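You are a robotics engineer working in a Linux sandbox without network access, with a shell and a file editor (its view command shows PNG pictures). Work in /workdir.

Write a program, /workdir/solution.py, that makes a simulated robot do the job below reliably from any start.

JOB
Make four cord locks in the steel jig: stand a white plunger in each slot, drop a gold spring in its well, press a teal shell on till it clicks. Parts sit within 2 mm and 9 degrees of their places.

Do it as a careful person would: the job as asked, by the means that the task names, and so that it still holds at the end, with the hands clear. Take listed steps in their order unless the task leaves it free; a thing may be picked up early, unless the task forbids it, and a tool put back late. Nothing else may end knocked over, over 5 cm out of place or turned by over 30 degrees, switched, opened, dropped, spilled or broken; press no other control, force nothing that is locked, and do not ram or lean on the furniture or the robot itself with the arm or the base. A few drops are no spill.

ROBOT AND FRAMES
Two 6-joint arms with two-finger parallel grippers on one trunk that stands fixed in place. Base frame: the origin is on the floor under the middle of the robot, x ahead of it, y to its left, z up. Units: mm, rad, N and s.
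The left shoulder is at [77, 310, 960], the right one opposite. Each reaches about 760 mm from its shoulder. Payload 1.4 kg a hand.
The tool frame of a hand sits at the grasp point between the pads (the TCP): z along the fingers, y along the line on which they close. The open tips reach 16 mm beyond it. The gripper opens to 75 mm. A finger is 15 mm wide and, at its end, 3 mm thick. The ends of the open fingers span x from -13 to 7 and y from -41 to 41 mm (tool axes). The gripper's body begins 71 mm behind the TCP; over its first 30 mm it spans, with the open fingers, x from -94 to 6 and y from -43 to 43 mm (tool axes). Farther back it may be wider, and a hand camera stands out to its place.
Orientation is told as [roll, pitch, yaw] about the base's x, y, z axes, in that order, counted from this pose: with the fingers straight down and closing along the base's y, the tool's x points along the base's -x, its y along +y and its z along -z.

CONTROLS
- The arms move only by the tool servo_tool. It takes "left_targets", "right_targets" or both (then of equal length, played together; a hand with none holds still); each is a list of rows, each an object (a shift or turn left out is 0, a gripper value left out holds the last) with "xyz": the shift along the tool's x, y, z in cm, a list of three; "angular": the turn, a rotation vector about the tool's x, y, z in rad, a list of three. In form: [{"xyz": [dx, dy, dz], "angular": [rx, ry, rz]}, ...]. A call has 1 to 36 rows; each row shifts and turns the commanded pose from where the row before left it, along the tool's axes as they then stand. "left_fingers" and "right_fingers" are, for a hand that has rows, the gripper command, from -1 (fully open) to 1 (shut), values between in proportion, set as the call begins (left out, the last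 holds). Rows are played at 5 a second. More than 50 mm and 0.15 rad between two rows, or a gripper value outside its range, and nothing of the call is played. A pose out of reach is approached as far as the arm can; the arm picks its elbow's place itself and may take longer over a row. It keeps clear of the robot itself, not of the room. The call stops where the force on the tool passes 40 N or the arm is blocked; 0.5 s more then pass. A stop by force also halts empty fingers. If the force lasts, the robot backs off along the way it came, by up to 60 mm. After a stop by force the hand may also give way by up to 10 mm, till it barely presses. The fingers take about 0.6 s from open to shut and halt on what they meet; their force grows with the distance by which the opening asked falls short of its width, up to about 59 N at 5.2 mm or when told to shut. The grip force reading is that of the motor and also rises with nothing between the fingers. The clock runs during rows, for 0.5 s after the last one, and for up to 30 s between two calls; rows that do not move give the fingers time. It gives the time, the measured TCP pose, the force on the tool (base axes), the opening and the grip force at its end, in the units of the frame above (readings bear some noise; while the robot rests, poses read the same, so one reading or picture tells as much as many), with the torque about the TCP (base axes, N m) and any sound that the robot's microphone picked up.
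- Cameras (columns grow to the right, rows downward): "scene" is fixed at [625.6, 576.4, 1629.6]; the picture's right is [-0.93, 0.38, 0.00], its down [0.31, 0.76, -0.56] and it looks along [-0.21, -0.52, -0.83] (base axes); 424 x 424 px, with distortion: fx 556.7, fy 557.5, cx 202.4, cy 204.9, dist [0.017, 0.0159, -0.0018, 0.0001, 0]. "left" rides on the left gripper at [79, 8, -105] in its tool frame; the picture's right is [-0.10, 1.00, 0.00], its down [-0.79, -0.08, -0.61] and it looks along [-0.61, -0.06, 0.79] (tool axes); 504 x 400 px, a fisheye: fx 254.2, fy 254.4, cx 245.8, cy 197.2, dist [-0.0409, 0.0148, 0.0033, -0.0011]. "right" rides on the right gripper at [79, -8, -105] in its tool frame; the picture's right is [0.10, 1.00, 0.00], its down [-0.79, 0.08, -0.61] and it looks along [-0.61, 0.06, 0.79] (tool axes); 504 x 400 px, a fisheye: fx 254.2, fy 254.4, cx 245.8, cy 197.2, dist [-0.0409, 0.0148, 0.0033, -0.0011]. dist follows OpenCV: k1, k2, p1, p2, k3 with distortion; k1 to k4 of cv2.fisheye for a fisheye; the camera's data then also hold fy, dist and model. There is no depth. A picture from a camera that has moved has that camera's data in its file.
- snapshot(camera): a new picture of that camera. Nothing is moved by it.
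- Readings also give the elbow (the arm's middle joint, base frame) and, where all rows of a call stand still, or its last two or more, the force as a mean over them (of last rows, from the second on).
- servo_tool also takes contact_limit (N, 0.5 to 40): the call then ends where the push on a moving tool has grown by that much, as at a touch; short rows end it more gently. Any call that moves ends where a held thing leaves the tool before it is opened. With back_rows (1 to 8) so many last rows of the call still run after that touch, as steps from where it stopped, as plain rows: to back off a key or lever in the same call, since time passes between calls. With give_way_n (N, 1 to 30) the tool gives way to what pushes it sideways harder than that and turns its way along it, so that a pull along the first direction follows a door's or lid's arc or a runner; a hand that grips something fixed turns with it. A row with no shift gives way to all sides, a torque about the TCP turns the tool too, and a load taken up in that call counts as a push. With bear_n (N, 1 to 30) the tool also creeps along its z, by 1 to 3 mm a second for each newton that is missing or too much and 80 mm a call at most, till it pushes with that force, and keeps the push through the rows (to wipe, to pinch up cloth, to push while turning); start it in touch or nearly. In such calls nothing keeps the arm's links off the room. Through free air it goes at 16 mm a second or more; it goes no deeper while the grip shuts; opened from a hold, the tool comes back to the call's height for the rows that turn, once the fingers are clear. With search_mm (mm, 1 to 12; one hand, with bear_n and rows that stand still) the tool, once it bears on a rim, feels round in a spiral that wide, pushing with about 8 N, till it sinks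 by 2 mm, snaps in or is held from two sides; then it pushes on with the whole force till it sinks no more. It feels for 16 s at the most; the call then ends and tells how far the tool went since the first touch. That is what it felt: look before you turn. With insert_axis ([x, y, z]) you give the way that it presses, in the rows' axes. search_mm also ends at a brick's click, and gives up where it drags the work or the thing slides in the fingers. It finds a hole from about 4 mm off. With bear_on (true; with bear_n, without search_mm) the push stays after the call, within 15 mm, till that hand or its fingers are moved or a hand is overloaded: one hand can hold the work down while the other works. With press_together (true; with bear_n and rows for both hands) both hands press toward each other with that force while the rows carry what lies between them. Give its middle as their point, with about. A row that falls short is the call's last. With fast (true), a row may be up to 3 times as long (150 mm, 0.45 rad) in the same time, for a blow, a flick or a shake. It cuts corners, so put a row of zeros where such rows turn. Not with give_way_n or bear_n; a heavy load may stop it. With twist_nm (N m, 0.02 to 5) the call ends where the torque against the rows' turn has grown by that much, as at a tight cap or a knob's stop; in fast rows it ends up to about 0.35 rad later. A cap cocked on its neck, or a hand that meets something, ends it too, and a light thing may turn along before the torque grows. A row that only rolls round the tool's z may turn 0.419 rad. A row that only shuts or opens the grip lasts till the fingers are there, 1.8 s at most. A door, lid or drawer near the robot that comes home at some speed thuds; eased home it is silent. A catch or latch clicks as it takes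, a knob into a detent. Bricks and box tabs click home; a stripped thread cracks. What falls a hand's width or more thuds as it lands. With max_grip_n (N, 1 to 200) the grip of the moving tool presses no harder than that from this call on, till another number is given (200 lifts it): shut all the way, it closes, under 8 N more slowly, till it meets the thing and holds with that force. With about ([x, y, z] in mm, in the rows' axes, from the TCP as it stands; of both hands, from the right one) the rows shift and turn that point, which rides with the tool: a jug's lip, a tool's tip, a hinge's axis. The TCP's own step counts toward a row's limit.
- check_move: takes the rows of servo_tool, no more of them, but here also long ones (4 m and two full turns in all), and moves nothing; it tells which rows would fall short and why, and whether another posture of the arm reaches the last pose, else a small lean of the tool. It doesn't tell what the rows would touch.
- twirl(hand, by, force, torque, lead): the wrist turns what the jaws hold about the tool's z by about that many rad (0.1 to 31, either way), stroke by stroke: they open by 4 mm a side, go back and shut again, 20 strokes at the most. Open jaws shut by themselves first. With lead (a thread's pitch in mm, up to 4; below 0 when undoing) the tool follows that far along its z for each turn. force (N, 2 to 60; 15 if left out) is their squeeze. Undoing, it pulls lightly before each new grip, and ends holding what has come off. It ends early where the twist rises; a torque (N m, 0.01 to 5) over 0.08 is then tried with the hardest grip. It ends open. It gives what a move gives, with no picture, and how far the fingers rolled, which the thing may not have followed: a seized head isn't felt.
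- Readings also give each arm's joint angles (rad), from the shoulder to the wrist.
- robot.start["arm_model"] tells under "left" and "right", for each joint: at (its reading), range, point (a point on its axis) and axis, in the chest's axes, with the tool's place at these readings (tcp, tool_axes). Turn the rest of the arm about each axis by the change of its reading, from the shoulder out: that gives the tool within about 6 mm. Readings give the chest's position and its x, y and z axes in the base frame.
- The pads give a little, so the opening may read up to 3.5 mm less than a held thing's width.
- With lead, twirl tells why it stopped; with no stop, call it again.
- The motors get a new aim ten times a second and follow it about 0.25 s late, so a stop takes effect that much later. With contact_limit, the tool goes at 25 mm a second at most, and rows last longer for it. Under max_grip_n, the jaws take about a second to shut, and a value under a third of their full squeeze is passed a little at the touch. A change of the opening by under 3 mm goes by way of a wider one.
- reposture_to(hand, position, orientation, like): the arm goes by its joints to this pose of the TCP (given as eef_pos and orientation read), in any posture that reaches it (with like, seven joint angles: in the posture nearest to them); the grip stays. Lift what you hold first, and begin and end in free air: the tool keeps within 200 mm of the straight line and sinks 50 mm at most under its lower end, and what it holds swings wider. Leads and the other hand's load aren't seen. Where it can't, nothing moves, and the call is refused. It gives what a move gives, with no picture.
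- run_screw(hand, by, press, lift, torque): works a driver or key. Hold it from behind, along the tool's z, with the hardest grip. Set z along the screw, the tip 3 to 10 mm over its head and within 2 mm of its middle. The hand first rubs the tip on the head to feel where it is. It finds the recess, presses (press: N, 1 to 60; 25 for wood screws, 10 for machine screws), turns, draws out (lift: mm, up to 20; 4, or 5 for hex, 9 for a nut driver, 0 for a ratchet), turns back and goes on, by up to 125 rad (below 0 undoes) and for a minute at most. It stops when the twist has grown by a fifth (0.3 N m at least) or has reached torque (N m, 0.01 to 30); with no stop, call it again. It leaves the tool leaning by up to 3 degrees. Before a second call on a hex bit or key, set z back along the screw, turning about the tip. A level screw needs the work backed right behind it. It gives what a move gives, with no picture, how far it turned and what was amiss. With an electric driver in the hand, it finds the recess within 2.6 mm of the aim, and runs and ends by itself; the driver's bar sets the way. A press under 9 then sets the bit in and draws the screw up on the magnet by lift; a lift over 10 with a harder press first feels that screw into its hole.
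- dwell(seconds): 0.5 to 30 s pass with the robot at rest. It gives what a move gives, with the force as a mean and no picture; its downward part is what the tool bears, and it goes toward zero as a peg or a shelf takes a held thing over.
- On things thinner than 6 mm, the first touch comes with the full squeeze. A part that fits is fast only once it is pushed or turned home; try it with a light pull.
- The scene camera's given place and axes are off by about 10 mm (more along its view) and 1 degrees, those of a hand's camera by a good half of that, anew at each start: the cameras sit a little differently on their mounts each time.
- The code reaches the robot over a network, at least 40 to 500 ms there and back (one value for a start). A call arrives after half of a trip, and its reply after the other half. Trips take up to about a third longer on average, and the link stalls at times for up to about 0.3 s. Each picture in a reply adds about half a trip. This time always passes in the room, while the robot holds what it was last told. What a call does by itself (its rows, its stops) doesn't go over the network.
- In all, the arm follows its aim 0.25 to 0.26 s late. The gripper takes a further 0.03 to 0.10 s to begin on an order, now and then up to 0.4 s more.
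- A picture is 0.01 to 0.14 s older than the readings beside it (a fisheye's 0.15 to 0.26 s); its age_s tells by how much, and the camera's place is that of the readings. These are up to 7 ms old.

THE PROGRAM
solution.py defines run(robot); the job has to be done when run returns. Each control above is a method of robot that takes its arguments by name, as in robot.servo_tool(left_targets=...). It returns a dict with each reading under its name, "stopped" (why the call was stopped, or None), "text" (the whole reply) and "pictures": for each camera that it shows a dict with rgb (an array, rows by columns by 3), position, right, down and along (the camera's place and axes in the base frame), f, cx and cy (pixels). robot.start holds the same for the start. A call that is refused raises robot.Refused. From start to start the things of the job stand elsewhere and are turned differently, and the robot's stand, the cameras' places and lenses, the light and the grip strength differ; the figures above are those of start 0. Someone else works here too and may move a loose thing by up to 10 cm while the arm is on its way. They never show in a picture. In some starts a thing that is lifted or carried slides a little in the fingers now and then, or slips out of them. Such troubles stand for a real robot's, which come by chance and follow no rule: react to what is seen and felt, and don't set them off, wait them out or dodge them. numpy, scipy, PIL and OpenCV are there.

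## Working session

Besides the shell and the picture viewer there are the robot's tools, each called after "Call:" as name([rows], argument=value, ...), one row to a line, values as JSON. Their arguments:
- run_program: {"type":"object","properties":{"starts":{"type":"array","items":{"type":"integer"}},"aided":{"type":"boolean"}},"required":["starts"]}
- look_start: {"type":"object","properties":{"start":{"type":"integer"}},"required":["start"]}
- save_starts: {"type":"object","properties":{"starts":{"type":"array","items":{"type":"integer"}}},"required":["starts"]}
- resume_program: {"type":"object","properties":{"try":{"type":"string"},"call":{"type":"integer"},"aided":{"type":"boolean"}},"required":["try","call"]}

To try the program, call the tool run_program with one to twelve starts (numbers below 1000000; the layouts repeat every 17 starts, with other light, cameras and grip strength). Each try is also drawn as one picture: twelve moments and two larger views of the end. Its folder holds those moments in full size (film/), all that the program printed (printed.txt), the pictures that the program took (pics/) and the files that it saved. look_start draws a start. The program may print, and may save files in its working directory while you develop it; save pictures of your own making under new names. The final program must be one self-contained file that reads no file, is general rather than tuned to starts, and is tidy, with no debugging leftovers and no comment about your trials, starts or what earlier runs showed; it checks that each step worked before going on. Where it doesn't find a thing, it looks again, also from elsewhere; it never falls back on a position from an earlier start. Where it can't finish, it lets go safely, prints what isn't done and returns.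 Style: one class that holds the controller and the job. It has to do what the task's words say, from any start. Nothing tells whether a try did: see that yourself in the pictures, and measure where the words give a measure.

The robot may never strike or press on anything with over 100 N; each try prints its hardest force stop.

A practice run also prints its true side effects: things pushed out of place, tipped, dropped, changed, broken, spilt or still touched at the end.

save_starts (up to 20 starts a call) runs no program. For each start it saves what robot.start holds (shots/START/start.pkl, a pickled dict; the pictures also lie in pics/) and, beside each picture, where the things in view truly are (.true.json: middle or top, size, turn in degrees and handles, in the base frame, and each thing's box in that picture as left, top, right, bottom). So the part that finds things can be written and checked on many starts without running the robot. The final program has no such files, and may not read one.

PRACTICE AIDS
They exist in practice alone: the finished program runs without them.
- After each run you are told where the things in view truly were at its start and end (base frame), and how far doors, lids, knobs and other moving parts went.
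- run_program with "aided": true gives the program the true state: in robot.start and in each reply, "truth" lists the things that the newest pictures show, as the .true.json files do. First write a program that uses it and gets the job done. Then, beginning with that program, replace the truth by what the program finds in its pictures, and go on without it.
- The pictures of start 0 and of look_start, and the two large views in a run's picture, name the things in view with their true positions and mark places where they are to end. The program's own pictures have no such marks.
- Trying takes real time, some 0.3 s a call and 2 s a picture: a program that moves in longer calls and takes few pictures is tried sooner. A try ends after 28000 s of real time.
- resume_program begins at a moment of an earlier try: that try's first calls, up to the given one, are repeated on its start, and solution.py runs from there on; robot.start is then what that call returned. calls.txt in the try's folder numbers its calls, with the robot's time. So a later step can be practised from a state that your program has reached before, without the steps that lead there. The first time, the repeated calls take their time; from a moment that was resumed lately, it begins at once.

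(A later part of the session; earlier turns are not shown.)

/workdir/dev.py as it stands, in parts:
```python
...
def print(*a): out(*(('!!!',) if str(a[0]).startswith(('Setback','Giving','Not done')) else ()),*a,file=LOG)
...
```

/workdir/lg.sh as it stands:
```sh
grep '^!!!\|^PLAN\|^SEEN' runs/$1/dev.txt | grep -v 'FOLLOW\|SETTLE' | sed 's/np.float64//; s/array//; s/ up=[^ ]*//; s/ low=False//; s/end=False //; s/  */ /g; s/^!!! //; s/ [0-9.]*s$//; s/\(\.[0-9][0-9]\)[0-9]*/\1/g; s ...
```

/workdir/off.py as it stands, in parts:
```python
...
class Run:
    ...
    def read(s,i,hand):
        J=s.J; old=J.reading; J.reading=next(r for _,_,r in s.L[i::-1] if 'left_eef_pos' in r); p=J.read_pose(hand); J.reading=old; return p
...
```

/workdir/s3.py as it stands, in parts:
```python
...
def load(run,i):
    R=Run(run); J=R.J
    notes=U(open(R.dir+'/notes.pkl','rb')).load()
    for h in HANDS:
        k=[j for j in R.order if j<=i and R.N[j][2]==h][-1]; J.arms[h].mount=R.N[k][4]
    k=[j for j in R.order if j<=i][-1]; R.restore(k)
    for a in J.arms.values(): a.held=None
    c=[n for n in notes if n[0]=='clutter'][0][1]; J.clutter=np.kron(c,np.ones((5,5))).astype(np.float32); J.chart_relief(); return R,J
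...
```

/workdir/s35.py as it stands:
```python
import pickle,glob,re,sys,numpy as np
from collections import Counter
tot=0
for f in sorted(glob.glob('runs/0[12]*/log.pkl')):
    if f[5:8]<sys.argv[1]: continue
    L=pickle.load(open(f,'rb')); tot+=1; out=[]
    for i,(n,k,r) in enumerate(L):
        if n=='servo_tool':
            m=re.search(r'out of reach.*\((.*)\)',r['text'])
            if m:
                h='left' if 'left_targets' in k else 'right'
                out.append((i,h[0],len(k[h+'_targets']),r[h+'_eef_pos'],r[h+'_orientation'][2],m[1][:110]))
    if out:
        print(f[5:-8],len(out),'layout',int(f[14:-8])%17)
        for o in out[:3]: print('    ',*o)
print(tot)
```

```bash
cd /workdir; for s in 149 147 144 150 140; do echo == $s; sh lg.sh 028_start$s | grep -v "^PLAN plunger [0-9]\|^PLAN spring [0-9]" | cut -c1-150 | head -42; done
```

```text
== 149
SEEN spring 214 0.10 [0.2] [243.7 260.8 771.8] ang [ 78. -13. 1.] tilt 13 TRUE [([242, 268, 781], -27, 1), ([242, 267, 782], -27, 0)]
Setback: no spring is seen at slot 2.
INSPECT spring [223. 270. 770.] 100 [218, 222, 226, 230] score 0.71 [260.1 252.9 762.1] ang [-39. 1. 87.] tilt 87 TRUE [([259, 253, 763], 50, 90)]
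PLAN spring None left tilt=-0.58 op=15 low=True cost=1.19 slot None (([315.7 , 53.92, 758.19]), (-1.27))
INSPECT spring [323. 35. 746.] 100 [271, 275, 279, 283] score 0.89 [334.2 29.2 748.6] ang [ -45. 0. -177.] tilt 177 TRUE [([335, 30, 748], 45, 180)]
PLAN spring None left tilt=0.17 op=15 cost=0.02 slot 1 3.92
PLAN shell 3 left tilt=0.35 op=22 cost=0.07 slot 3 0
DROP near shell [243.14 357.23 783.95] 489
Setback: dropped.
INSPECT shell [243. 357. 784.] 100 [493, 497, 501, 505] score 1.20 [274. 348.2 772.3] ang [ 74. -22. -139.] tilt 134 TRUE [([273, 351, 770], 78, 122)]
Setback: no way is found to bring a shell to the jig.
INSPECT shell [254. 353. 774.] 100 [509, 513, 517, 521] score 0.92 [271.9 355.9 767. ] ang [ 9. 92. -83.] tilt 90 TRUE [([273, 351, 770], 78, 122)]
PLAN shell None left end=True tilt=0.17 op=46 low=True cost=0.34 slot None (([360.08, 299.22, 758.91]), (-1.46))
INSPECT shell [361. 289. 746.] 100 [561, 565, 569, 573] score 1.27 [378.8 293.8 746.5] ang [83. 98. 64.] tilt 93 TRUE [([377, 292, 746], -34, 90)]
PLAN shell None left end=True tilt=-0.58 op=46 low=True cost=1.70 slot None (([291.24, 32.84, 760.35]), (0.69))
Setback: the left arm stops short of its goal.
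INSPECT shell [331. 48. 747.] 100 [617, 621, 625, 629] score 1.29 [345.8 41.8 752.1] ang [-136. 4. -174.] tilt 173 TRUE [([345, 41, 752], -138, 180)]
PLAN shell None left end=True tilt=-0.35 op=46 cost=0.97 slot None (([361.04, 8.98, 757.85]), (-0.79))
INSPECT shell [364. 9. 753.] 100 [667, 671, 675, 679] score 1.75 [382.3 -4.4 745.4] ang [49. 95. -3.] tilt 95 TRUE [([382, -5, 746], -139, 90)]
PLAN shell None right end=True tilt=-0.58 op=46 low=True cost=1.64 slot None (([300.21, 95.69, 759.25]), (-0.53))
Setback: the right arm stops short of its goal.
INSPECT shell [302. -28. 745.] 100 [724, 728, 732, 736] score 1.11 [312.6 -35.6 753.3] ang [-53. -0. 12.] tilt 12 TRUE [([313, -36, 752], -52, 0)]
PLAN shell None left tilt=0.26 op=22 cost=0.10 slot 1 3.14
PLAN shell 2 left tilt=0.35 op=22 cost=0.07 slot 3 0
DROP near shell [241.06 360.71 783.96] 815
Setback: dropped.
INSPECT shell [241. 361. 784.] 100 [819, 823, 827, 831] score 0.99 [278.4 355.3 765.7] ang [ -98. 13. -180.] tilt 167 TRUE [([275, 354, 770], 79, 118)
PLAN shell None left end=True tilt=0.35 op=39 cost=1.55 slot None (([316.29, -21.64, 763.7 ]), (-2.72))
Setback: the left hand does not get to a shell.
INSPECT shell [258. 360. 766.] 100 [865, 867, 871, 875] score 0.94 [272.9 357.9 767. ] ang [-35. 98. -34.] tilt 96 TRUE [([275, 354, 770], 79, 118)]
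PLAN shell None left end=True tilt=0.26 op=46 low=True cost=0.61 slot None (([310.33, -9.81, 758.46]), (-2.63))
Setback: the left hand does not get to a shell.
INSPECT shell [252. 363. 768.] 100 [909, 913, 917, 921] score 1.03 [275.3 351.4 771.5] ang [-107. 18. 140.] tilt 136 TRUE [([275, 354, 770], 79, 118)]
Setback: no way is found to bring a shell to the jig.
INSPECT shell [255. 356. 772.] 100 [925, 929, 933, 937] score 0.96 [271.8 356.3 769.8] ang [-29. 91. -29.] tilt 91 TRUE [([275, 354, 770], 79, 118)]
PLAN shell None left end=True tilt=0.26 op=46 low=True cost=0.88 slot None (([330.01, 325.88, 758.37]), (-1.57))
Setback: the fingers closed to 10.3 mm on a shell.
INSPECT shell [251. 361. 767.] 100 [961, 965, 969, 973] score 1.23 [280.8 362.5 772.6] ang [-146. -5. -178.] tilt 175 TRUE [([280, 362, 773], 30, 180)
PLAN shell None left tilt=0.17 op=22 cost=0.18 slot None (([308.79, 289.89, 771.57]), (0.09))
INSPECT shell [310. 290. 764.] 100 [1012, 1016, 1020, 1024] score 1.07 [333.1 285.5 750.7] ang [-169. 1. -176.] tilt 176 TRUE []
PLAN shell None left end=True tilt=-0.58 op=46 low=True cost=1.58 slot None (([413.02, -8.62, 756.43]), (-1.02))
INSPECT shell [415. -12. 750.] 100 [1063, 1067, 1071, 1075] score 1.66 [433.3 -31.6 744.3] ang [-141. 83. 177.] tilt 97 TRUE [([433, -32, 746], -153, 
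== 147
PLAN shell 2 right tilt=0.53 op=22 cost=0.38 slot 3 0
DROP near shell [515.02 7.62 788.3 ] 373
Setback: dropped.
INSPECT shell [515. 8. 788.] 100 [378, 382] score 1.29 [606. 33.4 743.9] ang [ -99. 82. -133.] tilt 96 TRUE [([603, 33, 746], -50, 90)]
INSPECT shell [605. 31. 745.] 20 [386, 390] score 1.39 [603.8 33.5 745.4] ang [ -75. 84. -155.] tilt 95 TRUE [([603, 33, 746], -50, 90)]
PLAN shell None left tilt=0.84 op=28 low=True cost=27.84 slot None (([423.63, 27.92, 759.33]), (0.94))
MOVED lid [660, 0, 799] 98 [674, -8, 799] 97
MOVED lidded box for finished locks [660, 0, 770] 98 [674, -8, 770] 97
Setback: the left arm stops short of its goal.
MOVED lid [674, -8, 799] 97 [666, -9, 804] 97
MOVED lidded box for finished locks [674, -8, 770] 97 [670, -9, 775] 97
MOVED lid [666, -9, 804] 97 [659, -1, 799] 104
MOVED lidded box for finished locks [670, -9, 775] 97 [659, -1, 770] 104
Setback: the left arm stops short of its goal.
INSPECT shell [603. 31. 747.] 100 [401, 405] score 1.53 [565.4 28.3 745.9] ang [73. 99. 31.] tilt 97 TRUE [([565, 28, 746], -79, 90)]
PLAN shell None left tilt=0.68 op=35 low=True cost=1.76 slot None (([437.88, -7.36, 759.42]), (1.03))
INSPECT shell [452. -8. 749.] 100 [451, 455, 459, 463] score 1.40 [443.1 0.5 746.1] ang [-152. 101. 30.] tilt 100 TRUE [([443, 1, 746], 57, 90)]
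PLAN shell None right end=True tilt=-0.58 op=46 low=True cost=1.62 slot None (([394.79, 89.95, 761.08]), (1.09))
INSPECT shell [403. 104. 746.] 100 [508, 512, 516, 520] score 1.29 [404.7 101.9 751.9] ang [-28. -1. 177.] tilt 177 TRUE [([405, 102, 752], -28, 180)]
PLAN shell None right end=True tilt=0.44 op=46 cost=1.07 slot None (([ 460.81, -275.76, 766.17]), (1.38))
INSPECT shell [ 462. -271. 758.] 100 [560, 564, 568, 572] score 1.27 [ 463.4 -272.7 746. ] ang [128. 102. 43.] tilt 99 TRUE [([463, -274, 746], -11, 9
PLAN shell None right end=True tilt=-0.58 op=46 low=True cost=2.09 slot None (([ 482.07, -191.56, 762.44]), (-0.82))
INSPECT shell [ 490. -202. 745.] 100 [615, 619, 623, 627] score 1.08 [ 492.3 -200.2 751.5] ang [-136. 6. -175.] tilt 172 TRUE [([491, -200, 752], -137
PLAN shell None right end=True tilt=-0.15 op=46 cost=1.46 slot None (([396.39, -60.69, 762.47]), (2.11))
INSPECT shell [395. -58. 758.] 100 [666, 670, 674, 678] score 1.49 [395.2 -53.7 745.9] ang [175. 99. 37.] tilt 97 TRUE [([395, -54, 746], -150, 90)]
PLAN shell None right end=True tilt=-0.58 op=46 low=True cost=1.97 slot None (([ 469.43, -244.06, 761.88]), (0.37))
INSPECT shell [ 484. -240. 745.] 100 [723, 727, 731, 735] score 1.06 [ 486.7 -238.8 751.4] ang [109. -5. -3.] tilt 6 TRUE [([486, -241, 752], 111, 0)]
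PLAN shell None right tilt=0.26 op=22 cost=0.27 slot 0 0
PLAN shell 3 right tilt=0.53 op=22 cost=0.28 slot 3 0
DROP near shell [510.26 8.32 785.85] 814
Setback: dropped.
INSPECT shell [510. 8. 786.] 100 [819, 823] score 1.49 [479.5 15.6 746.2] ang [154. 85. 134.] tilt 93 TRUE [([479, 16, 746], -71, 90)]
PLAN shell None left end=True tilt=0.84 op=46 low=True cost=1.84 slot None (([499.83, 221.51, 759.71]), (-1.56))
INSPECT shell [499. 198. 748.] 100 [866, 870, 874, 878] score 1.34 [501.9 212.4 745.5] ang [138. 105. 45.] tilt 100 TRUE [([502, 212, 746], -179, 90)]
PLAN shell None left end=True tilt=-0.58 op=46 low=True cost=1.72 slot None (([455.23, -9.73, 762.02]), (-1.14))
INSPECT shell [463. -22. 745.] 100 [924, 928, 932, 936] score 1.10 [465. -21.3 752.9] ang [24. -0. -3.] tilt 3 TRUE [([464, -21, 752], 25, 0)]
PLAN shell None right tilt=0.35 op=22 cost=0.11 slot 2 0
PLAN shell 0 right tilt=0.44 op=22 cost=0.19 slot 3 0
DROP near shell [515.66 10.84 784.78] 1016
Setback: dropped.
INSPECT shell [516. 11. 785.] 100 [1021, 1025] score 1.26 [531.4 10.2 763.8] ang [ 92. -8. -177.] tilt 172 TRUE [([528, 11, 770], -88, 114)]
PLAN shell None left end=True tilt=0.35 op=39 cost=1.73 slot None (([402.08, 141.62, 765.68]), (-1.74))
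== 144
PLAN shell 3 right tilt=0.26 op=22 cost=0.04 slot 0 3.14
DROP near shell [453.37 17.24 783.58] 375
Setback: dropped.
INSPECT shell [453. 17. 784.] 100 [380, 384, 388, 392] score 1.12 [452.8 10.1 770.1] ang [-64. 97. 153.] tilt 84 TRUE [([452, 10, 770], -90, 119)]
PLAN shell None left end=True tilt=0.35 op=46 low=True cost=0.44 slot None (([489.13, 104.55, 760.3 ]), (1.41))
INSPECT shell [489. 97. 747.] 100 [435, 439, 443, 447] score 1.36 [504. 105.9 746.8] ang [ -46. 72. -130.] tilt 101 TRUE [([503, 105, 746], -8, 90)]
PLAN shell None left end=True tilt=-0.58 op=46 low=True cost=1.95 slot None (([ 362.28, -112.1 , 766.3 ]), (-0.8))
INSPECT shell [ 371. -121. 749.] 100 [490, 494, 498, 502] score 1.10 [ 379.4 -126.2 752.1] ang [ 41. 5. -169.] tilt 168 TRUE [([379, -128, 752], -137,
PLAN shell None right end=True tilt=0.53 op=46 cost=0.65 slot None (([ 389.45, -189.38, 763.21]), (1.62))
INSPECT shell [ 389. -192. 756.] 100 [542, 546, 550, 554] score 1.51 [ 391.7 -203.1 746.5] ang [-94. 87. 104.] tilt 91 TRUE [([391, -204, 746], -172, 
PLAN shell None right end=True tilt=-0.58 op=39 low=True cost=2.82 slot None (([ 399.74, -255.92, 765.68]), (-0.38))
Setback: a part slipped out of the right hand.
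INSPECT shell [ 409. -259. 770.] 100 [587, 591, 595, 599] score 1.44 [ 430.1 -325.3 745.1] ang [-128. 84. -112.] tilt 92 TRUE [([430, -326, 746], 121,
INSPECT shell [ 430. -319. 747.] 20 [603, 607, 611, 615] score 1.48 [ 430. -325.2 745.9] ang [-147. 86. -92.] tilt 90 TRUE [([430, -326, 746], 121, 90
PLAN shell None right tilt=0.35 op=35 cost=1.25 slot None (([ 297.09, -127.19, 759.73]), (-1.28))
INSPECT shell [ 288. -134. 748.] 100 [652, 656, 660, 664] score 1.49 [ 305.4 -134.7 745.2] ang [109. 105. -7.] tilt 105 TRUE [([305, -135, 746], 104, 
PLAN shell None right end=True tilt=-0.58 op=46 low=True cost=1.68 slot None (([ 367.17, -160.96, 760.34]), (1.32))
INSPECT shell [ 370. -148. 743.] 100 [705, 709, 713, 717] score 1.09 [ 375.8 -155.5 752.1] ang [-13. 7. 7.] tilt 10 TRUE [([375, -156, 752], 165, 0)]
PLAN shell None left tilt=0.44 op=22 cost=0.25 slot 0 0
Setback: the left hand does not get to a shell.
INSPECT shell [ 371. -149. 753.] 100 [738, 742, 746, 750] score 1.08 [ 376.4 -155.5 751.8] ang [-13. 9. 7.] tilt 11 TRUE [([375, -156, 752], 165, 0)]
PLAN shell None left tilt=0.44 op=22 cost=0.38 slot 0 0
Setback: a shell does not go in at slot 1.
INSPECT shell [389. -8. 738.] 100 [1083, 1087, 1091, 1095] score 1.01 [395.9 -14.1 752.6] ang [-78. 7. 20.] tilt 21 TRUE [([395, -15, 752], 104, 0)]
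PLAN shell None right tilt=0.17 op=22 cost=0.06 slot 1 3.14
Traceback (most recent call last):
Giving up: 'cap'.
== 150
INSPECT plunger [430. -20. 741.] 100 [57, 61, 65, 69] score 1.88 [427.2 -24.2 750.4] ang [82. -1. 0.] tilt 1 TRUE [([427, -25, 749], -98, 0)]
PLAN plunger None right tilt=0.44 op=17 cost=0.16 slot 1 0
PLAN shell 2 right end=True tilt=0.44 op=46 cost=0.46 slot None (([ 477.21, -256.3 , 767.31]), (-0.92))
INSPECT shell [ 481. -260. 741.] 100 [424, 428, 432, 436] score 1.29 [ 482.6 -258. 751.6] ang [-144. 2. -2.] tilt 3 TRUE [([482, -260, 752], -143, 0)]
PLAN shell None right tilt=0.61 op=22 cost=0.40 slot 2 0
DROP near shell [ 640.2 -132.61 781.85] 468
Setback: dropped.
INSPECT shell [ 640. -133. 782.] 100 [472, 476] score 1.02 [ 640.8 -136.6 779.3] ang [177. -32. -3.] tilt 32 TRUE [([640, -137, 780], 180, 22)]
TAMP True
ADOPTED [2, 2, 3, 2] {'plunger': [], 'spring': [], 'shell': [0, 1, 3]}
PLAN shell 0 right tilt=0.44 op=22 cost=0.25 slot None (([ 497.11, -203.62, 769.81]), (0.9))
INSPECT shell [ 501. -199. 740.] 100 [538, 542, 546, 550] score 1.21 [ 501.5 -198.5 752.3] ang [-129. 3. -2.] tilt 4 TRUE [([501, -199, 752], -129, 0)
PLAN shell None right tilt=0.76 op=22 cost=0.71 slot 3 0
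DROP near shell [ 684.82 -128.5 781.43] 582
Setback: dropped.
INSPECT shell [ 685. -128. 781.] 100 [586, 590] score 0.67 [686.7 -77.1 745.2] ang [ -87. 76. -139.] tilt 100 TRUE [([685, -76, 746], 125, 90)]
INSPECT shell [687. -77. 745.] 20 [594, 598] score 0.90 [688.2 -77.9 744.1] ang [ -80. 77. -160.] tilt 102 TRUE [([685, -76, 746], 125, 90)]
Setback: no way is found to bring a shell to the jig.
INSPECT shell [688. -78. 744.] 100 [602, 606] score 0.88 [686.5 -75.7 745.7] ang [95. 99. 26.] tilt 98 TRUE [([685, -76, 746], 125, 90)]
Setback: no way is found to bring a shell to the jig.
INSPECT shell [686. -76. 746.] 100 [610, 614] score 0.84 [686.2 -75.5 745.4] ang [ -86. 81. -157.] tilt 98 TRUE [([685, -76, 746], 125, 90)]
Setback: no way is found to bring a shell to the jig.
INSPECT shell [686. -76. 746.] 100 [618, 622] score 0.88 [687.1 -77.4 745.1] ang [ -77. 76. -148.] tilt 102 TRUE [([685, -76, 746], 125, 90)]
Setback: no way is found to bring a shell to the jig.
PLAN shell 3 right tilt=0.53 op=22 cost=0.45 slot 1 0
PLAN shell 1 right tilt=0.26 op=22 cost=0.04 slot 0 0
DROP near shell [ 547.99 -130.85 786.14] 719
Setback: dropped.
INSPECT shell [ 548. -131. 786.] 100 [723, 727] score 1.11 [ 547.5 -132. 773.2] ang [ 0. 21. -2.] tilt 21 TRUE [([547, -133, 775], 180, 14)]
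TAMP True
ADOPTED [3, 3, 3, 2] {'plunger': [], 'spring': [], 'shell': []}
Not done: slot 4 lacks its shell.
== 140
PLAN shell 3 right tilt=0.26 op=22 cost=0.04 slot 0 0
DROP near shell [251.23 183.47 788.83] 366
Setback: dropped.
INSPECT shell [251. 183. 789.] 100 [371, 375, 379, 383] score 1.21 [265.8 188.5 767.9] ang [ 84. -12. -174.] tilt 166 TRUE [([264, 188, 770], -93, 114
PLAN shell None left end=True tilt=-0.15 op=39 cost=1.89 slot None (([446.99, 5.61, 763.11]), (-1.08))
MOVED lidded box for finished locks [513, 101, 770] 101 [520, 105, 770] 102
MOVED lid [513, 101, 799] 101 [520, 105, 799] 102
INSPECT shell [445. 10. 761.] 100 [419, 423, 427, 431] score 1.81 [452.6 6.7 745.4] ang [-129. 81. 163.] tilt 98 TRUE [([452, 7, 746], -146, 90)]
PLAN shell None right end=True tilt=-0.58 op=46 low=True cost=2.00 slot None (([304.92, -89.81, 765.89]), (1.09))
INSPECT shell [311. -79. 747.] 100 [475, 479, 483, 487] score 1.21 [312.1 -76.8 753.7] ang [152. 2. 1.] tilt 3 TRUE [([311, -77, 752], -28, 0)]
PLAN shell None right tilt=0.35 op=22 cost=0.17 slot 0 0
PLAN shell 2 left tilt=0.26 op=22 cost=0.03 slot 1 3.14
DROP near shell [249.51 227.4 784.62] 567
Setback: dropped.
INSPECT shell [250. 227. 785.] 100 [571, 575, 579, 583] score 1.13 [267.7 229. 763.4] ang [ 82. -11. -177.] tilt 169 TRUE [([263, 230, 770], -93, 119)
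PLAN shell None left end=True tilt=-0.35 op=39 cost=1.60 slot None (([235.86, 82.32, 758.79]), (-1.24))
INSPECT shell [237. 82. 759.] 100 [617, 621, 625, 629] score 1.89 [241.9 76.1 745.8] ang [ 172. 85. -152.] tilt 94 TRUE [([241, 77, 746], -162, 90)]
PLAN shell None left end=True tilt=-0.58 op=46 low=True cost=1.61 slot None (([430.5 , 23.84, 761.11]), (0.58))
INSPECT shell [441. 30. 743.] 100 [673, 677, 681, 685] score 1.06 [445.2 36.1 752.8] ang [-56. 2. 11.] tilt 11 TRUE [([444, 36, 752], -56, 0)]
PLAN shell None left tilt=0.17 op=22 cost=0.18 slot 1 3.14
Setback: a part slipped out of the left hand.
INSPECT shell [272. 212. 842.] 100 [708, 712, 716, 720] score 1.26 [375.4 159.6 745.8] ang [-97. 79. 119.] tilt 95 TRUE [([375, 159, 746], -154, 90)]
INSPECT shell [374. 155. 748.] 20 [724, 728, 732, 736] score 1.36 [374.9 159.6 746.1] ang [ 45. 103. 158.] tilt 78 TRUE [([375, 159, 746], -154, 90)]
PLAN shell None left end=True tilt=0.26 op=46 low=True cost=0.37 slot None (([309.91, 350.37, 759.67]), (-1.33))
INSPECT shell [314. 339. 749.] 100 [780, 784, 788, 792] score 1.43 [309.7 353.9 746.1] ang [134. 96. 60.] tilt 93 TRUE [([309, 354, 746], -166, 90)]
PLAN shell None left end=True tilt=-0.58 op=46 low=True cost=2.24 slot None (([402.59, 51.09, 760.34]), (0.88))
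INSPECT shell [410. 61. 744.] 100 [838, 842, 846, 850] score 1.18 [413. 65.9 752.9] ang [137. -0. -6.] tilt 6 TRUE [([412, 65, 752], 141, 0)]
PLAN shell None left tilt=0.17 op=22 cost=0.25 slot 1 3.14
PLAN shell 1 left tilt=0.17 op=22 cost=0.01 slot 3 0
DROP near shell [243.6 320.2 785.38] 927
Setback: dropped.
INSPECT shell [244. 320. 785.] 100 [931, 935, 939, 943] score 1.18 [243.4 322. 774.7] ang [ 93. -3. -20.] tilt 20 TRUE [([243, 324, 775], 92, 7)]
TAMP True
ADOPTED [3, 3, 2, 3] {'plunger': [], 'spring': [], 'shell': [0]}
PLAN shell 0 left tilt=0.17 op=22 cost=0.01 slot 2 3.14
```

```bash
cd /workdir && python3 s35.py 028; python3 - <<'P'
import re,pickle
for s in (149,147):
    L=open(f'runs/028_start{s}/dev.txt').read().split('\n')
    G=pickle.load(open(f'runs/028_start{s}/log.pkl','rb'))
    for i,l in enumerate(L):
        if 'stops short' in l:
            print('==',s)
            for m in L[i-4:i+5]: print(m[:170])
            n=int(re.match(r'\s+(\d+)',L[i-1])[1]) if re.match(r'\s+(\d+)',L[i-1]) else None
            if n: print([x for x in G[n][2]['text'].split('\n') if 'reach' in x or 'stopped' in x or 'orient' in x or 'angles' in x])
P
```

```text
028_start147 1 layout 11
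     447 l 2 [439.8, -4.9, 813.8] 1.007 1 is at the shoulder); short by 12.0 mm and 0.0 rad
028_start149 16 layout 13
     602 l 7 [290.9, 11.4, 864.7] 0.731 row 1: the arm would meet the robot's body; short by 25.0 mm and 0.0 rad
     708 r 7 [308.6, 94.3, 865.1] -0.536 row 1: the arm would meet the robot's body; short by 21.0 mm and 0.0 rad
     839 l 1 [274.4, 360.4, 797.8] -0.171 row 1: the arm would meet the robot's body; short by 4.0 mm and 0.0 rad
8
== 149
    599 l t 782.3 [372.4, 301.7, 860.9] F [0.4, 0.9, -1.0] op 33.7 56.1  
    600 l t 787.2 [290.9, 11.5, 868.1] F [1.1, 1.4, 0.4] op 33.7 55.5  
  look 601 l None plu!:0.69/2.0,0.69/2.0,0.69/2.0,0.69/2.0,0.69/2.0,0.62/2.1 spr!:0.69/1.5,0.69/1.5,0.69/1.5,0.69/1.5,0.69/1.5,0.69/1.2 jig!:0.58/0.8,0.57/0.9 she:0.96/2.
    602 l t 788.9 [290.9, 11.4, 864.7] F [-0.4, -0.6, 0.9] op 33.7 55.6  
!!! Setback: the left arm stops short of its goal.
    603 l t 794.1 [333.6, 37.0, 884.4] F [-1.4, -0.1, 0.4] op 33.7 55.9  
  look 604 l None she:0.92/1.5 spr:0.96/1.0 0.1s 
    605 l t 796.6 [333.8, 37.7, 798.6] F [0.6, -0.7, 1.8] op 33.7 56.2  
    606 l t 798.3 [328.8, 35.3, 779.1] F [-0.2, 0.1, 1.5] op 33.7 56.5  
['left_orientation: [-0.089, -0.894, 0.731]', 'left_joint angles: [1.171, 0.583, 0.0, 1.662, 1.162, 2.438, 1.983]', "left hand out of reach, approached as far as the arm can: row 1 (row 1: the arm would meet the robot's body; short by 25.0 mm and 0.0 rad)", 'right_orientation: [-0.016, -0.002, 0.009]', 'right_joint angles: [-0.597, 0.086, 0.0, 1.738, 1.306, 1.583, -0.606]']
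== 149
    705 r t 942.5 [381.9, -7.3, 865.0] F [0.2, -0.4, -1.3] op 33.6 55.8  
    706 r t 947.0 [309.0, 94.4, 872.7] F [-1.1, -4.2, -0.7] op 33.6 56.1  
  look 707 r None plu:0.99/1.6 she:0.98/2.1 spr:0.95/0.8 0.1s 
    708 r t 948.2 [308.6, 94.3, 865.1] F [0.2, 1.3, 0.7] op 33.6 56.4  
!!! Setback: the right arm stops short of its goal.
    709 r t 952.7 [303.4, -36.8, 867.4] F [1.3, 1.2, 0.0] op 33.6 56.0  
  look 710 r None spr:0.82/2.6,0.82/2.6,0.82/2.6,0.82/2.6,0.82/2.6 she:0.98/2.4 plu!:0.56/0.4,0.54/0.3 jig:0.95/1.2 0.3s 
    711 r t 955.5 [305.5, -40.8, 789.8] F [0.2, 0.7, 2.9] op 33.6 56.2  
    712 r t 957.2 [301.6, -39.8, 767.7] F [0.1, -0.9, 2.0] op 33.6 55.9  
['left_orientation: [0.016, -0.066, -0.014]', 'left_joint angles: [-0.571, 0.098, 0.0, 1.719, 1.262, 1.548, -0.583]', 'right_orientation: [-0.005, -0.915, -0.536]', 'right_joint angles: [1.23, 1.011, 0.0, 0.909, 1.477, 2.461, 1.89]', "right hand out of reach, approached as far as the arm can: row 1 (row 1: the arm would meet the robot's body; short by 21.0 mm and 0.0 rad)"]
== 147
  look 394 l None jig:0.96/2.6 spr:0.88/0.5 she:0.92/0.4 0.1s 
!!! MOVED lid [660.0, 0.0, 799.0] 98.0 [674.0, -8.0, 799.0] 97.0
!!! MOVED lidded box for finished locks [660.0, 0.0, 770.0] 98.0 [674.0, -8.0, 770.0] 97.0
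    395 l t 632.1 [617.5, 28.6, 810.3] F [-4.9, 2.6, 12.3] op 28.0 0.2  
!!! Setback: the left arm stops short of its goal.
!!! MOVED lid [674.0, -8.0, 799.0] 97.0 [666.0, -9.0, 804.0] 97.0
!!! MOVED lidded box for finished locks [674.0, -8.0, 770.0] 97.0 [670.0, -9.0, 775.0] 97.0
    396 l t 633.5 [609.9, 31.4, 815.5] F [0.8, -0.1, 2.7] op 28.1 0.0  
!!! MOVED lid [666.0, -9.0, 804.0] 97.0 [659.0, -1.0, 799.0] 104.0
['left_orientation: [0.096, -0.937, -0.963]', 'left_joint angles: [0.379, 0.979, 0.0, 1.312, -0.037, 1.199, -0.358]', 'right_orientation: [0.014, 0.009, 0.021]', 'right_joint angles: [-0.574, 0.112, 0.0, 1.719, 1.325, 1.564, -0.595]']
== 147
    396 l t 633.5 [609.9, 31.4, 815.5] F [0.8, -0.1, 2.7] op 28.1 0.0  
!!! MOVED lid [666.0, -9.0, 804.0] 97.0 [659.0, -1.0, 799.0] 104.0
!!! MOVED lidded box for finished locks [670.0, -9.0, 775.0] 97.0 [659.0, -1.0, 770.0] 104.0
    397 l t 635.3 [594.5, 38.9, 833.3] F [1.1, 0.6, -1.8] op 28.1 0.1  
!!! Setback: the left arm stops short of its goal.
    398 l t 636.8 [594.5, 39.5, 858.9] F [0.8, -0.2, -0.8] op 28.1 0.2  
    399 l t 638.0 [594.6, 39.1, 868.8] F [3.7, -2.1, -1.0] op 28.1 0.1  
    400 l t 640.3 [572.0, 80.7, 845.4] F [-0.9, 0.3, 0.5] op 70.4 0.0  
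  look 401 l None jig:0.99/2.6 plu:0.99/0.6 spr:0.90/0.7 0.1s 
['left_orientation: [-0.025, -0.779, -0.858]', 'left_joint angles: [0.382, 0.929, 0.0, 1.201, 0.3, 1.218, -0.356]', 'right_orientation: [0.014, 0.009, 0.021]', 'right_joint angles: [-0.574, 0.112, 0.0, 1.719, 1.325, 1.564, -0.595]']
```

```bash
cd /workdir && cat src/c_vision.py src/d_filter.py src/e_search.py
```

```text
    # ---------------------------------------------------------------- pictures

    def make_view(self, hand, picture):
        read = self.read_pose(hand)
        view = SimpleNamespace(
            hand=hand, image=np.asarray(picture["rgb"], np.float32), read=read, posture=self.posture(hand, read),
            opening=self.reading[hand + "_opening"], focal=np.array([picture["f"], picture["fy"]]),
            centre=np.array([picture["cx"], picture["cy"]]), dist=np.array(picture["dist"]), matched=set())
        self.mask_gripper(view)
        return view

    @staticmethod
    def project(view, camera, points):
        """Fisheye pixels of points, for a camera pose in the same frame."""
        local = (points - camera[0]) @ camera[1]
        radius = np.hypot(local[..., 0], local[..., 1]) + 1e-9
        angle = np.arctan2(radius, local[..., 2])
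        angle = angle * np.polyval(np.r_[view.dist[::-1], 1.0], angle ** 2)
        return local[..., :2] * (angle / radius)[..., None] * view.focal + view.centre

    @staticmethod
    def rays(view, camera, pixels):
        plane = (np.asarray(pixels, float) - view.centre) / view.focal
        radius = np.linalg.norm(plane, axis=-1, keepdims=True) + 1e-9
        angle = radius
        for _ in range(6):
            angle = radius / np.polyval(np.r_[view.dist[::-1], 1.0], angle ** 2)
        return np.concatenate([plane / radius * np.sin(angle), np.cos(angle)], -1) @ camera[1].T

    def fill_hull(self, mask, view, camera, points, value=0, margin=0):
        hull = cv2.convexHull(np.round(self.project(view, camera, np.array(points)) * 8).astype(np.int32))
        cv2.fillConvexPoly(mask, hull, value, shift=3)
        if margin:
            cv2.polylines(mask, [hull], True, value, 2 * margin + 1, shift=3)

    def mask_gripper(self, view):
        """Mark the pixels that show the room, not the gripper or the lens's rim."""
        view.free = np.zeros(view.image.shape[:2], np.uint8)
        cv2.circle(view.free, tuple(int(c) for c in view.centre), 262, 1, -1)
        view.free[[0, 1, -2, -1]] = view.free[:, [0, 1, -2, -1]] = 0
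        camera = self.arms[view.hand].mount
        for sign in (-1, 1):
            for levels in ((TIP, -13.0), (-13.0, -55.0)):
                corners = [(x, sign * (view.opening / 2 + y), z) for z in levels for x in (7.0, finger_back(z))
                           for y in (0.0, finger_thickness(z))]
                self.fill_hull(view.free, view, camera, corners, margin=3)
        wide = max(50.0, view.opening / 2 + 26)
        body = [(x, y, z) for x in (8.0, -90.0) for y in np.linspace(-wide, wide, 7) for z in (-54.0, -150.0)]
        self.fill_hull(view.free, view, camera, body, margin=3)
        if held := self.arms[view.hand].held:
            corners = np.mgrid[-0.5:1, -0.5:1, 0:2].reshape(3, -1).T * PARTS[held.name][:3]
            self.fill_hull(view.free, view, camera, held.pose[0] + corners @ held.pose[1].T, margin=3)

    @staticmethod
    def is_free(mask, pixels):
        columns, rows = np.moveaxis(np.round(pixels).astype(int), -1, 0)
        return mask[np.clip(rows, 0, mask.shape[0] - 1), np.clip(columns, 0, mask.shape[1] - 1)] > 0

    def find_edges(self, view, camera, edges, reach):
        """For each edge point, the strongest colour step within reach pixels across the edge."""
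        points, tangents, normals = edges
        pixels = self.project(view, camera, points)
        along = unit(self.project(view, camera, points + 0.1 * tangents) - pixels)
        across = along[:, ::-1] * [1, -1]
        across *= np.sign(((self.project(view, camera, points + 0.1 * normals) - pixels) * across).sum(1))[:, None]
        offsets = np.arange(-reach - 2, reach + 2.01, 0.25)
        line = pixels[:, None] + offsets[:, None] * across[:, None]
        profile = np.mean([sample(view.image, line + a * along[:, None]) for a in (-1.5, -0.5, 0.5, 1.5)], 0)
        slope = 4 * np.linalg.norm(ndimage.gaussian_filter1d(profile, 2.4, axis=1, order=1, mode="nearest"), axis=2)
        peaks = (slope >= np.roll(slope, 1, 1)) & (slope > np.roll(slope, -1, 1)) & (np.abs(offsets) <= reach)
        best = np.argmax(peaks * np.sqrt(slope) * np.exp(-0.5 * (offsets / reach) ** 2), 1)
        rows, index = np.arange(len(best)), np.clip(best, 1, len(offsets) - 2)
        before, peak, after = (slope[rows, index + k] for k in (-1, 0, 1))
        offset = offsets[index] + 0.125 * (before - after) / np.minimum(before - 2 * peak + after, -1e-6)
        return pixels + np.where(best > 0, offset, 0)[:, None] * across, across, np.where(best > 0, peak, 0.0)

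    def calibrate_fingers(self, views):
        """Place a hand's camera relative to its fingertips, from pictures at different openings."""
        arm = self.arms[views[0].hand]
        levels = np.r_[np.arange(12.0, -11, -2), np.arange(-17.0, -48, -4)]
        models = []
        for view in views:
            points, tangents, normals = [], [], []
            for sign in (-1, 1):
                for z in levels:
                    points.append((7.0, sign * (view.opening / 2 + finger_thickness(z)), z))
                    tangents.append((0.0, sign * (finger_thickness(z + 1) - finger_thickness(z)), 1.0))
                    normals.append((0.0, sign, 0.0))
                points += [(5.5, sign * (view.opening / 2 + 0.9), TIP)] * 3
                tangents += [(0.0, 1.0, 0.0)] * 3
                normals += [(1.0, 0.0, 1.0)] * 3
            models.append([np.array(part, float) for part in (points, tangents, normals)])

        def mount(change):
            return turn(change[3:]) @ (arm.mount[0] + change[:3]), turn(change[3:]) @ arm.mount[1]

        steps = np.arange(-15.0, 15.1, 1.0)
        shifts = np.stack(np.meshgrid(steps, steps, steps[::2]), -1).reshape(-1, 3) @ arm.mount[1].T
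        score = -np.linalg.norm(shifts, axis=1) * 0.002
        for view, (points, tangents, _) in zip(views, models):
            along = self.project(view, arm.mount, points + tangents) - self.project(view, arm.mount, points)
            angle = 2 * np.arctan2(along[:, 0], -along[:, 1])
            field = sample(edge_field(view.image, 1.0), self.project(view, arm.mount, points - shifts[:, None]))
            score = score + (field[..., 0] * np.cos(angle) + field[..., 1] * np.sin(angle)).mean(1) / len(views)
        change, prior = np.r_[shifts[np.argmax(score)], 0, 0, 0], np.diag(1 / np.repeat([8.0, 0.008], 3) ** 2)
        for reach in (4, 3, 2, 2):
            marks = [self.find_edges(view, mount(change), model, reach) for view, model in zip(views, models)]
            strength = np.concatenate([np.minimum(mark[2] / 15, 1) ** 2 for mark in marks])

            def misses(value):
                return np.concatenate([((self.project(view, mount(value), model[0]) - mark[0]) * mark[1]).sum(1)
                                       for view, model, mark in zip(views, models, marks)])

            for _ in range(3):
                miss = misses(change)
                slopes = np.stack([(misses(change + h) - miss) / h.sum() for h in np.diag([.01] * 3 + [1e-4] * 3)], 1)
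                weighted = slopes.T * strength / (1 + (miss / (reach / 4)) ** 2) ** 2 / 0.5 ** 2
                change = change - np.linalg.solve(weighted @ slopes + prior, weighted @ miss + prior @ change)
        if np.mean((np.abs(misses(change)) < 0.8) & (strength > 0.1)) < 0.55:
            return False
        arm.mount = mount(change)
        for view in views:
            self.mask_gripper(view)
        return True

    # ---------------------------------------------------------------- filter

    def drift(self, view):
        """Forget the part of the arm's error that holds only near the last look."""
        arm, index = self.arms[view.hand], ARM_STATE[view.hand][16:]
        way = distance(view.read, arm.last_view.read) if arm.last_view else np.inf
        keep = 0.9 * np.exp(-way / 80)
        load = max(2.5 if way < 5 and not arm.last_view.matched else 1.0, abs(self.push(view.hand)) / 4)
        self.state[index] *= keep
        self.spread[index] *= keep
        self.spread[:, index] *= keep
        self.spread[index, index] += (load ** 2 - keep ** 2) * ARM_SPREAD[16:] ** 2
        view.followed = arm.last_view.matched or arm.last_view.followed if way < 110 else set()
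        arm.last_view = view

    def camera_on(self, view, name, state):
        """The camera's pose in a fixture's frame."""
        return relative(self.camera_at(view.hand, view.posture, state), self.fixture_pose(name, state))

    def standing(self, name):
        """The parts that stand in a fixture: their kinds, and their lower and upper corners in its frame."""
        if name == "jig":
            items = [(kind, slot, SEATED[kind]) for slot in range(4) for kind in list(PARTS)[:self.stages[slot]]]
        else:
            items = [(name, pocket, -PARTS[name][3]) for pocket in self.stock[name]]
        return [(kind, np.r_[FIXTURES[name][3][index], foot] + BOX * np.add(PARTS[kind][:3], [3, 3, 0]))
                for kind, index, foot in items]

    def visible_edges(self, view, name, camera):
        """The points on a fixture's edges that the camera can see; the outer ones stand against the table."""
        length, width, height, seats = FIXTURES[name]
        points, tangents, normals = outline(length, width)
        face = view.focal[0] * height * ((camera[0] - points) * normals).sum(1) / ((camera[0] - points) ** 2).sum(1)
        thin = (face > 0.3) & (face < 5) & (name != "jig")
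        top, foot = ~thin, thin | (face >= 5)
        parts = [(points[top], tangents[top], normals[top]), (points[foot] - height * UP, tangents[foot], normals[foot])]
        if name == "jig":
            points, tangents, normals = outline(*SLOT, step=2.0)
            for rim in (points + np.r_[seat, 0] for seat in seats):
                near = (unit(camera[0] - rim) * normals).sum(1) > 0.3
                parts.append((rim[near], tangents[near], normals[near]))
        edges = [np.concatenate([part[k] for part in parts]) for k in range(3)]
        kind = np.concatenate([np.full(len(part[0]), min(k, 2)) for k, part in enumerate(parts)])
        outer = kind == 1
        outer[:top.sum()] = face[top] < 5
        sides = np.c_[edges[2][:, :2] > 0, edges[2][:, :2] < 0]
        biases = np.hstack([np.c_[kind == k, sides * (kind == k)[:, None]] * np.repeat(EDGE_BIAS[k], [1, 4]) for k in range(3)])
        sight = camera[0] - edges[0]
        away = np.linalg.norm(sight, axis=1)
        shown = self.is_free(view.free, self.project(view, camera, edges[0])) & (away < SIGHT)
        for _, corners in self.standing(name):
            enter, leave = np.sort((corners[:, None] - edges[0]) / (sight + 1e-9), 0)
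            shown &= np.maximum(enter.max(1), 0) > leave.min(1)
        return SimpleNamespace(model=[part[shown] for part in edges], kind=kind[shown], outer=outer[shown],
                               nearness=np.minimum(1, 200 / away[shown]) ** 2, biases=biases[shown],
                               size=np.maximum(1, 200 / away[shown]).sum())

    def fit(self, view, name, guess, followed):
        """How well a fixture's edges match a picture, and the filter's state and spread that follow from them.

        Few edges will do for a fixture that has been followed from picture to picture.
        """
        index = np.r_[ARM_STATE[view.hand], FIXTURE_STATE[name], TABLE_STATE]
        state = self.state.copy()
        if guess is not None:
            state[index[-4:]] = guess

        def twist(value):
            position, axes = relative(self.camera_on(view, name, value), base)
            return np.r_[position, turn_of(axes)]

        def misses(value):
            camera = base[0] + base[1] @ value[:3], base[1] @ turn(value[3:6])
            return ((self.project(view, camera, edges.model[0]) - marks) * across).sum(1) + biases @ value[6:]

        for reach in (7, 5, 3, 2, 3):
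            base = self.camera_on(view, name, state)
            edges = self.visible_edges(view, name, base)
            weight, biases = np.array(EDGE_WEIGHT)[edges.kind] * edges.nearness, edges.biases
            if len(weight) < 16 or edges.size < 30 and not followed:
                return 0.0, None
            marks, across, strength = self.find_edges(view, base, edges.model, reach)
            value = np.zeros(6 + biases.shape[1])
            one, lift = np.eye(len(value)), np.zeros((len(value), len(state)))
            lift[:6, index] = np.stack([twist(state + 1e-4 * h) for h in np.eye(len(state))[index]], 1) / 1e-4
            expected, spread = lift @ (self.state - state), lift @ self.spread @ lift.T
            spread[6:, 6:] = one[6:, 6:]
            for scale in (reach / 2, reach / 4, reach / 6):
                miss = misses(value)
                slopes = np.c_[np.stack([misses(value + h) - miss for h in 1e-4 * one[:6]], 1) / 1e-4, biases]
                weighted = slopes.T * weight * np.minimum(strength / 8, 1) ** 2 / (1 + (miss / scale) ** 2) ** 2 / 0.6 ** 2
                information = weighted @ slopes
                pull = np.linalg.solve(one + information @ spread, weighted @ (slopes @ (value - expected) - miss))
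                value = expected + spread @ pull
            state = self.state + self.spread @ lift.T @ pull
        hits = (np.abs(misses(value)) < np.where(edges.kind == 1, 2.6, 1.5)) & (strength > np.where(edges.outer, 5.0, 2.5))
        counts = edges.nearness * [np.where(edges.outer, 1.0, np.where(hits, 0.7, 0.2)), np.where(edges.kind == 1, 0.3, 1.0)]
        ends, credit = edges.model[2][:, 0] != 0, 2.0 * followed
        match = np.min([((counts * hits) @ side + credit) / (counts @ side + credit + 0.3) for side in (ends, ~ends)], 0).max()
        surprise = np.sqrt(pull @ spread @ pull)
        gain = self.spread @ lift.T
        after = self.spread - gain @ np.linalg.solve(one + information @ spread, information) @ gain.T
        return match - 0.1 * max(0.0, surprise - 4), (state, (after + after.T) / 2)

    def accept(self, fit, needed):
        if fit[0] >= needed:
            self.state, self.spread = fit[1]
        return fit[0] >= needed

    # ---------------------------------------------------------------- finding the fixtures

    def search(self, view, name, anywhere):
        """Likely values of a fixture's x, y, yaw and the table's height, the best first."""
        length, width, height, seats = FIXTURES[name]
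        eye = (camera := self.camera_at(view.hand, view.posture, self.state))[0]
        level, known = self.state[TABLE_STATE] + height, self.state[FIXTURE_STATE[name]]
        middle, span, cell = (eye[:2], SIGHT, 2.0) if anywhere else (known[:2], 150.0, 1.0)
        steps = np.arange(-span, span + 1, cell)
        ground = np.stack(np.broadcast_arrays(middle[0] + steps, middle[1] + steps[:, None], level), -1)
        pixels = self.project(view, camera, ground)
        shown = self.is_free(view.free, pixels) & (np.linalg.norm(ground - eye, axis=-1) < SIGHT)
        flat = sample(view.image, pixels)
        field = edge_field(flat, 0.8) * shown[..., None]
        busy = cv2.blur(np.linalg.norm(field, axis=-1), (int(10 / cell),) * 2)
        plain = (np.ptp(flat, axis=-1) < 0.4 * flat.max(-1) + 8) & shown
        sides, ends = outline(length, width, step=length / 12), outline(length, width, step=width / 8)
        points, normals = (np.vstack([sides[k][sides[2][:, 0] == 0], ends[k][ends[2][:, 0] != 0]]) for k in (0, 2))
        marks = np.vstack([points[:, :2], seats, 0.5 * np.add(seats[:-1], seats[1:])]) @ [1, 1j]
        facing, count = (normals[:, :2] @ [1, 1j]) ** 2, len(points)

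        def scores(trials, blur):
            layers = np.dstack([cv2.GaussianBlur(field, (0, 0), blur / cell) * (1 + blur / 3), busy, shown])
            spin = np.exp(1j * trials[:, 2:3])
            spots = (trials[:, :1] + 1j * trials[:, 1:2] + marks * spin * trials[:, 3:] + span * (1 + 1j)) / cell
            values = sample(layers.astype(np.float32), np.stack([spots.real, spots.imag], -1))
            edge = ((values[:, :count, 0] - 1j * values[:, :count, 1]) * facing * spin ** 2).real
            texture = values[:, count:count + 4, 2].mean(1) - values[:, count + 4:, 2].mean(1)
            return np.minimum(edge, 0.8).sum(1) / (values[:, :count, 3].sum(1) + 0.2 * count) + 0.4 * texture

        random, guesses = np.random.default_rng(0), []
        if anywhere:
            inside = (cv2.blur(np.float32(plain), (13, 13)) > 0.6) & (cv2.blur(busy, (25, 25)) > 0.1)
            centres = (ground[..., :2] - middle)[::2, ::2][inside[::2, ::2]]
            batches = [np.c_[centres, np.tile([yaw, 1.0], (len(centres), 1))] for yaw in np.arange(0, np.pi, 0.07)]
        else:
            batches = [random.normal([0, 0, known[2], 1], [10, 10, 0.05, 0.025], (4000, 4))]
        if not len(batches[0]):
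            return []
        trials, score = np.vstack(batches), np.concatenate([scores(batch, 3.0) for batch in batches])
        for _ in range(4):
            best = trials[np.argmax(score)]
            score[np.linalg.norm(trials[:, :2] - best[:2], axis=1) < (25 if anywhere else 5)] = -1
            for blur in (2.5, 1.8, 1.2, 0.8):
                nearby = random.normal(best, blur * np.array([1, 1, 0.012, 0.012]), (600, 4))
                value = scores(nearby, blur)
                best = nearby[np.argsort(value)[-5:]].mean(0)
            centre = eye + (np.r_[middle + best[:2], level] - eye) / best[3]
            guesses.append((value.max(), np.r_[centre[:2], best[2], centre[2] - height]))
        return [guess for value, guess in sorted(guesses, key=lambda item: -item[0]) if value > (0.6 if anywhere else 0.4)]

    def stocked(self, view, name, index, state):
        """Whether a holder's pocket shows its part; None where the pocket is not in view."""
        length, width, height, depth = PARTS[name]
        seat, camera = np.r_[FIXTURES[name][3][index], 0.0], self.camera_on(view, name, state)
        body = np.mgrid[-0.35:0.36:0.1, -0.3:0.31:0.3, 0.5:1.01:0.25].reshape(3, -1).T * [length, width, height - depth]
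        pixels = self.project(view, camera, seat + body)
        if not self.is_free(view.free, pixels).all():
            return None
        plate = sample(view.image, self.project(view, camera, seat + outline(length + 12, width + 16)[0]))
        return np.mean(part_colour(name, sample(view.image, pixels), np.median(plate, 0))) > 0.15

    def discover(self, view, name, anywhere=True, needed=0.7):
        """Look for a fixture all over a picture or about its last place, with no trust in that place."""
        index = FIXTURE_STATE[name]
        for guess in self.search(view, name, anywhere):
            before = self.state.copy(), self.spread.copy()
            guess[2] += np.pi * np.round((self.yaw(name) - guess[2]) / np.pi)  # its seats keep their numbers
            state = self.state.copy()
            state[np.r_[index, TABLE_STATE]] = guess
            if name != "jig":
                stock = [self.stocked(view, name, pocket, state) for pocket in self.stock[name]]
                if stock.count(True) < 0.6 * len(stock):
                    continue
            self.spread[index] = self.spread[:, index] = 0
            self.state[index] = guess[:3]
            self.loosen(name, 40.0, 0.3)
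            if self.accept(self.fit(view, name, guess, followed=False), needed):
                self.found.add(name)
                return True
            self.state, self.spread = before
        return False

    def track(self, view, name, needed):
        """Measure a known fixture where it is expected; the first in a picture is also sought close by."""
        fit = partial(self.fit, view, name, followed=name in view.followed)
        fits = [fit(None)]
        if not view.matched and fits[0][0] < 0.85:
            fits += map(fit, self.search(view, name, anywhere=False))
        if self.accept(max(fits, key=lambda result: result[0]), needed):
            view.matched.add(name)

    def measure(self, view, target=None):
        """Measure the known fixtures in a picture, and seek the others.

        A target that matches poorly is taken to be nearby if it matches there clearly; else the poor match will do.
        """
        self.drift(view)
        shown = {name: self.visible_edges(view, name, self.camera_on(view, name, self.state)).nearness.sum()
                 for name in self.found}
        names = sorted((name for name in shown if shown[name] > (4 if name == target else 16)),
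                       key=lambda name: (name != target, -shown[name]))
        for name in names:
            self.track(view, name, 0.8)
        for name in names:
            if view.matched and name not in view.matched:
                self.track(view, name, 0.8)
        if target in set(names) - view.matched:
            if self.discover(view, target, anywhere=False, needed=0.95):
                view.matched.add(target)
            else:
                self.track(view, target, 0.5 if view.matched else 0.6)
        view.matched |= {name for name in FIXTURES if name not in self.found and self.discover(view, name)}
        view.state = self.state.copy()
        return view

    def snap(self, hand):
        return self.make_view(hand, self.robot.snapshot(camera=hand)["pictures"][hand])

    def look(self, hand, target=None):
        return self.measure(self.snap(hand), target)
```

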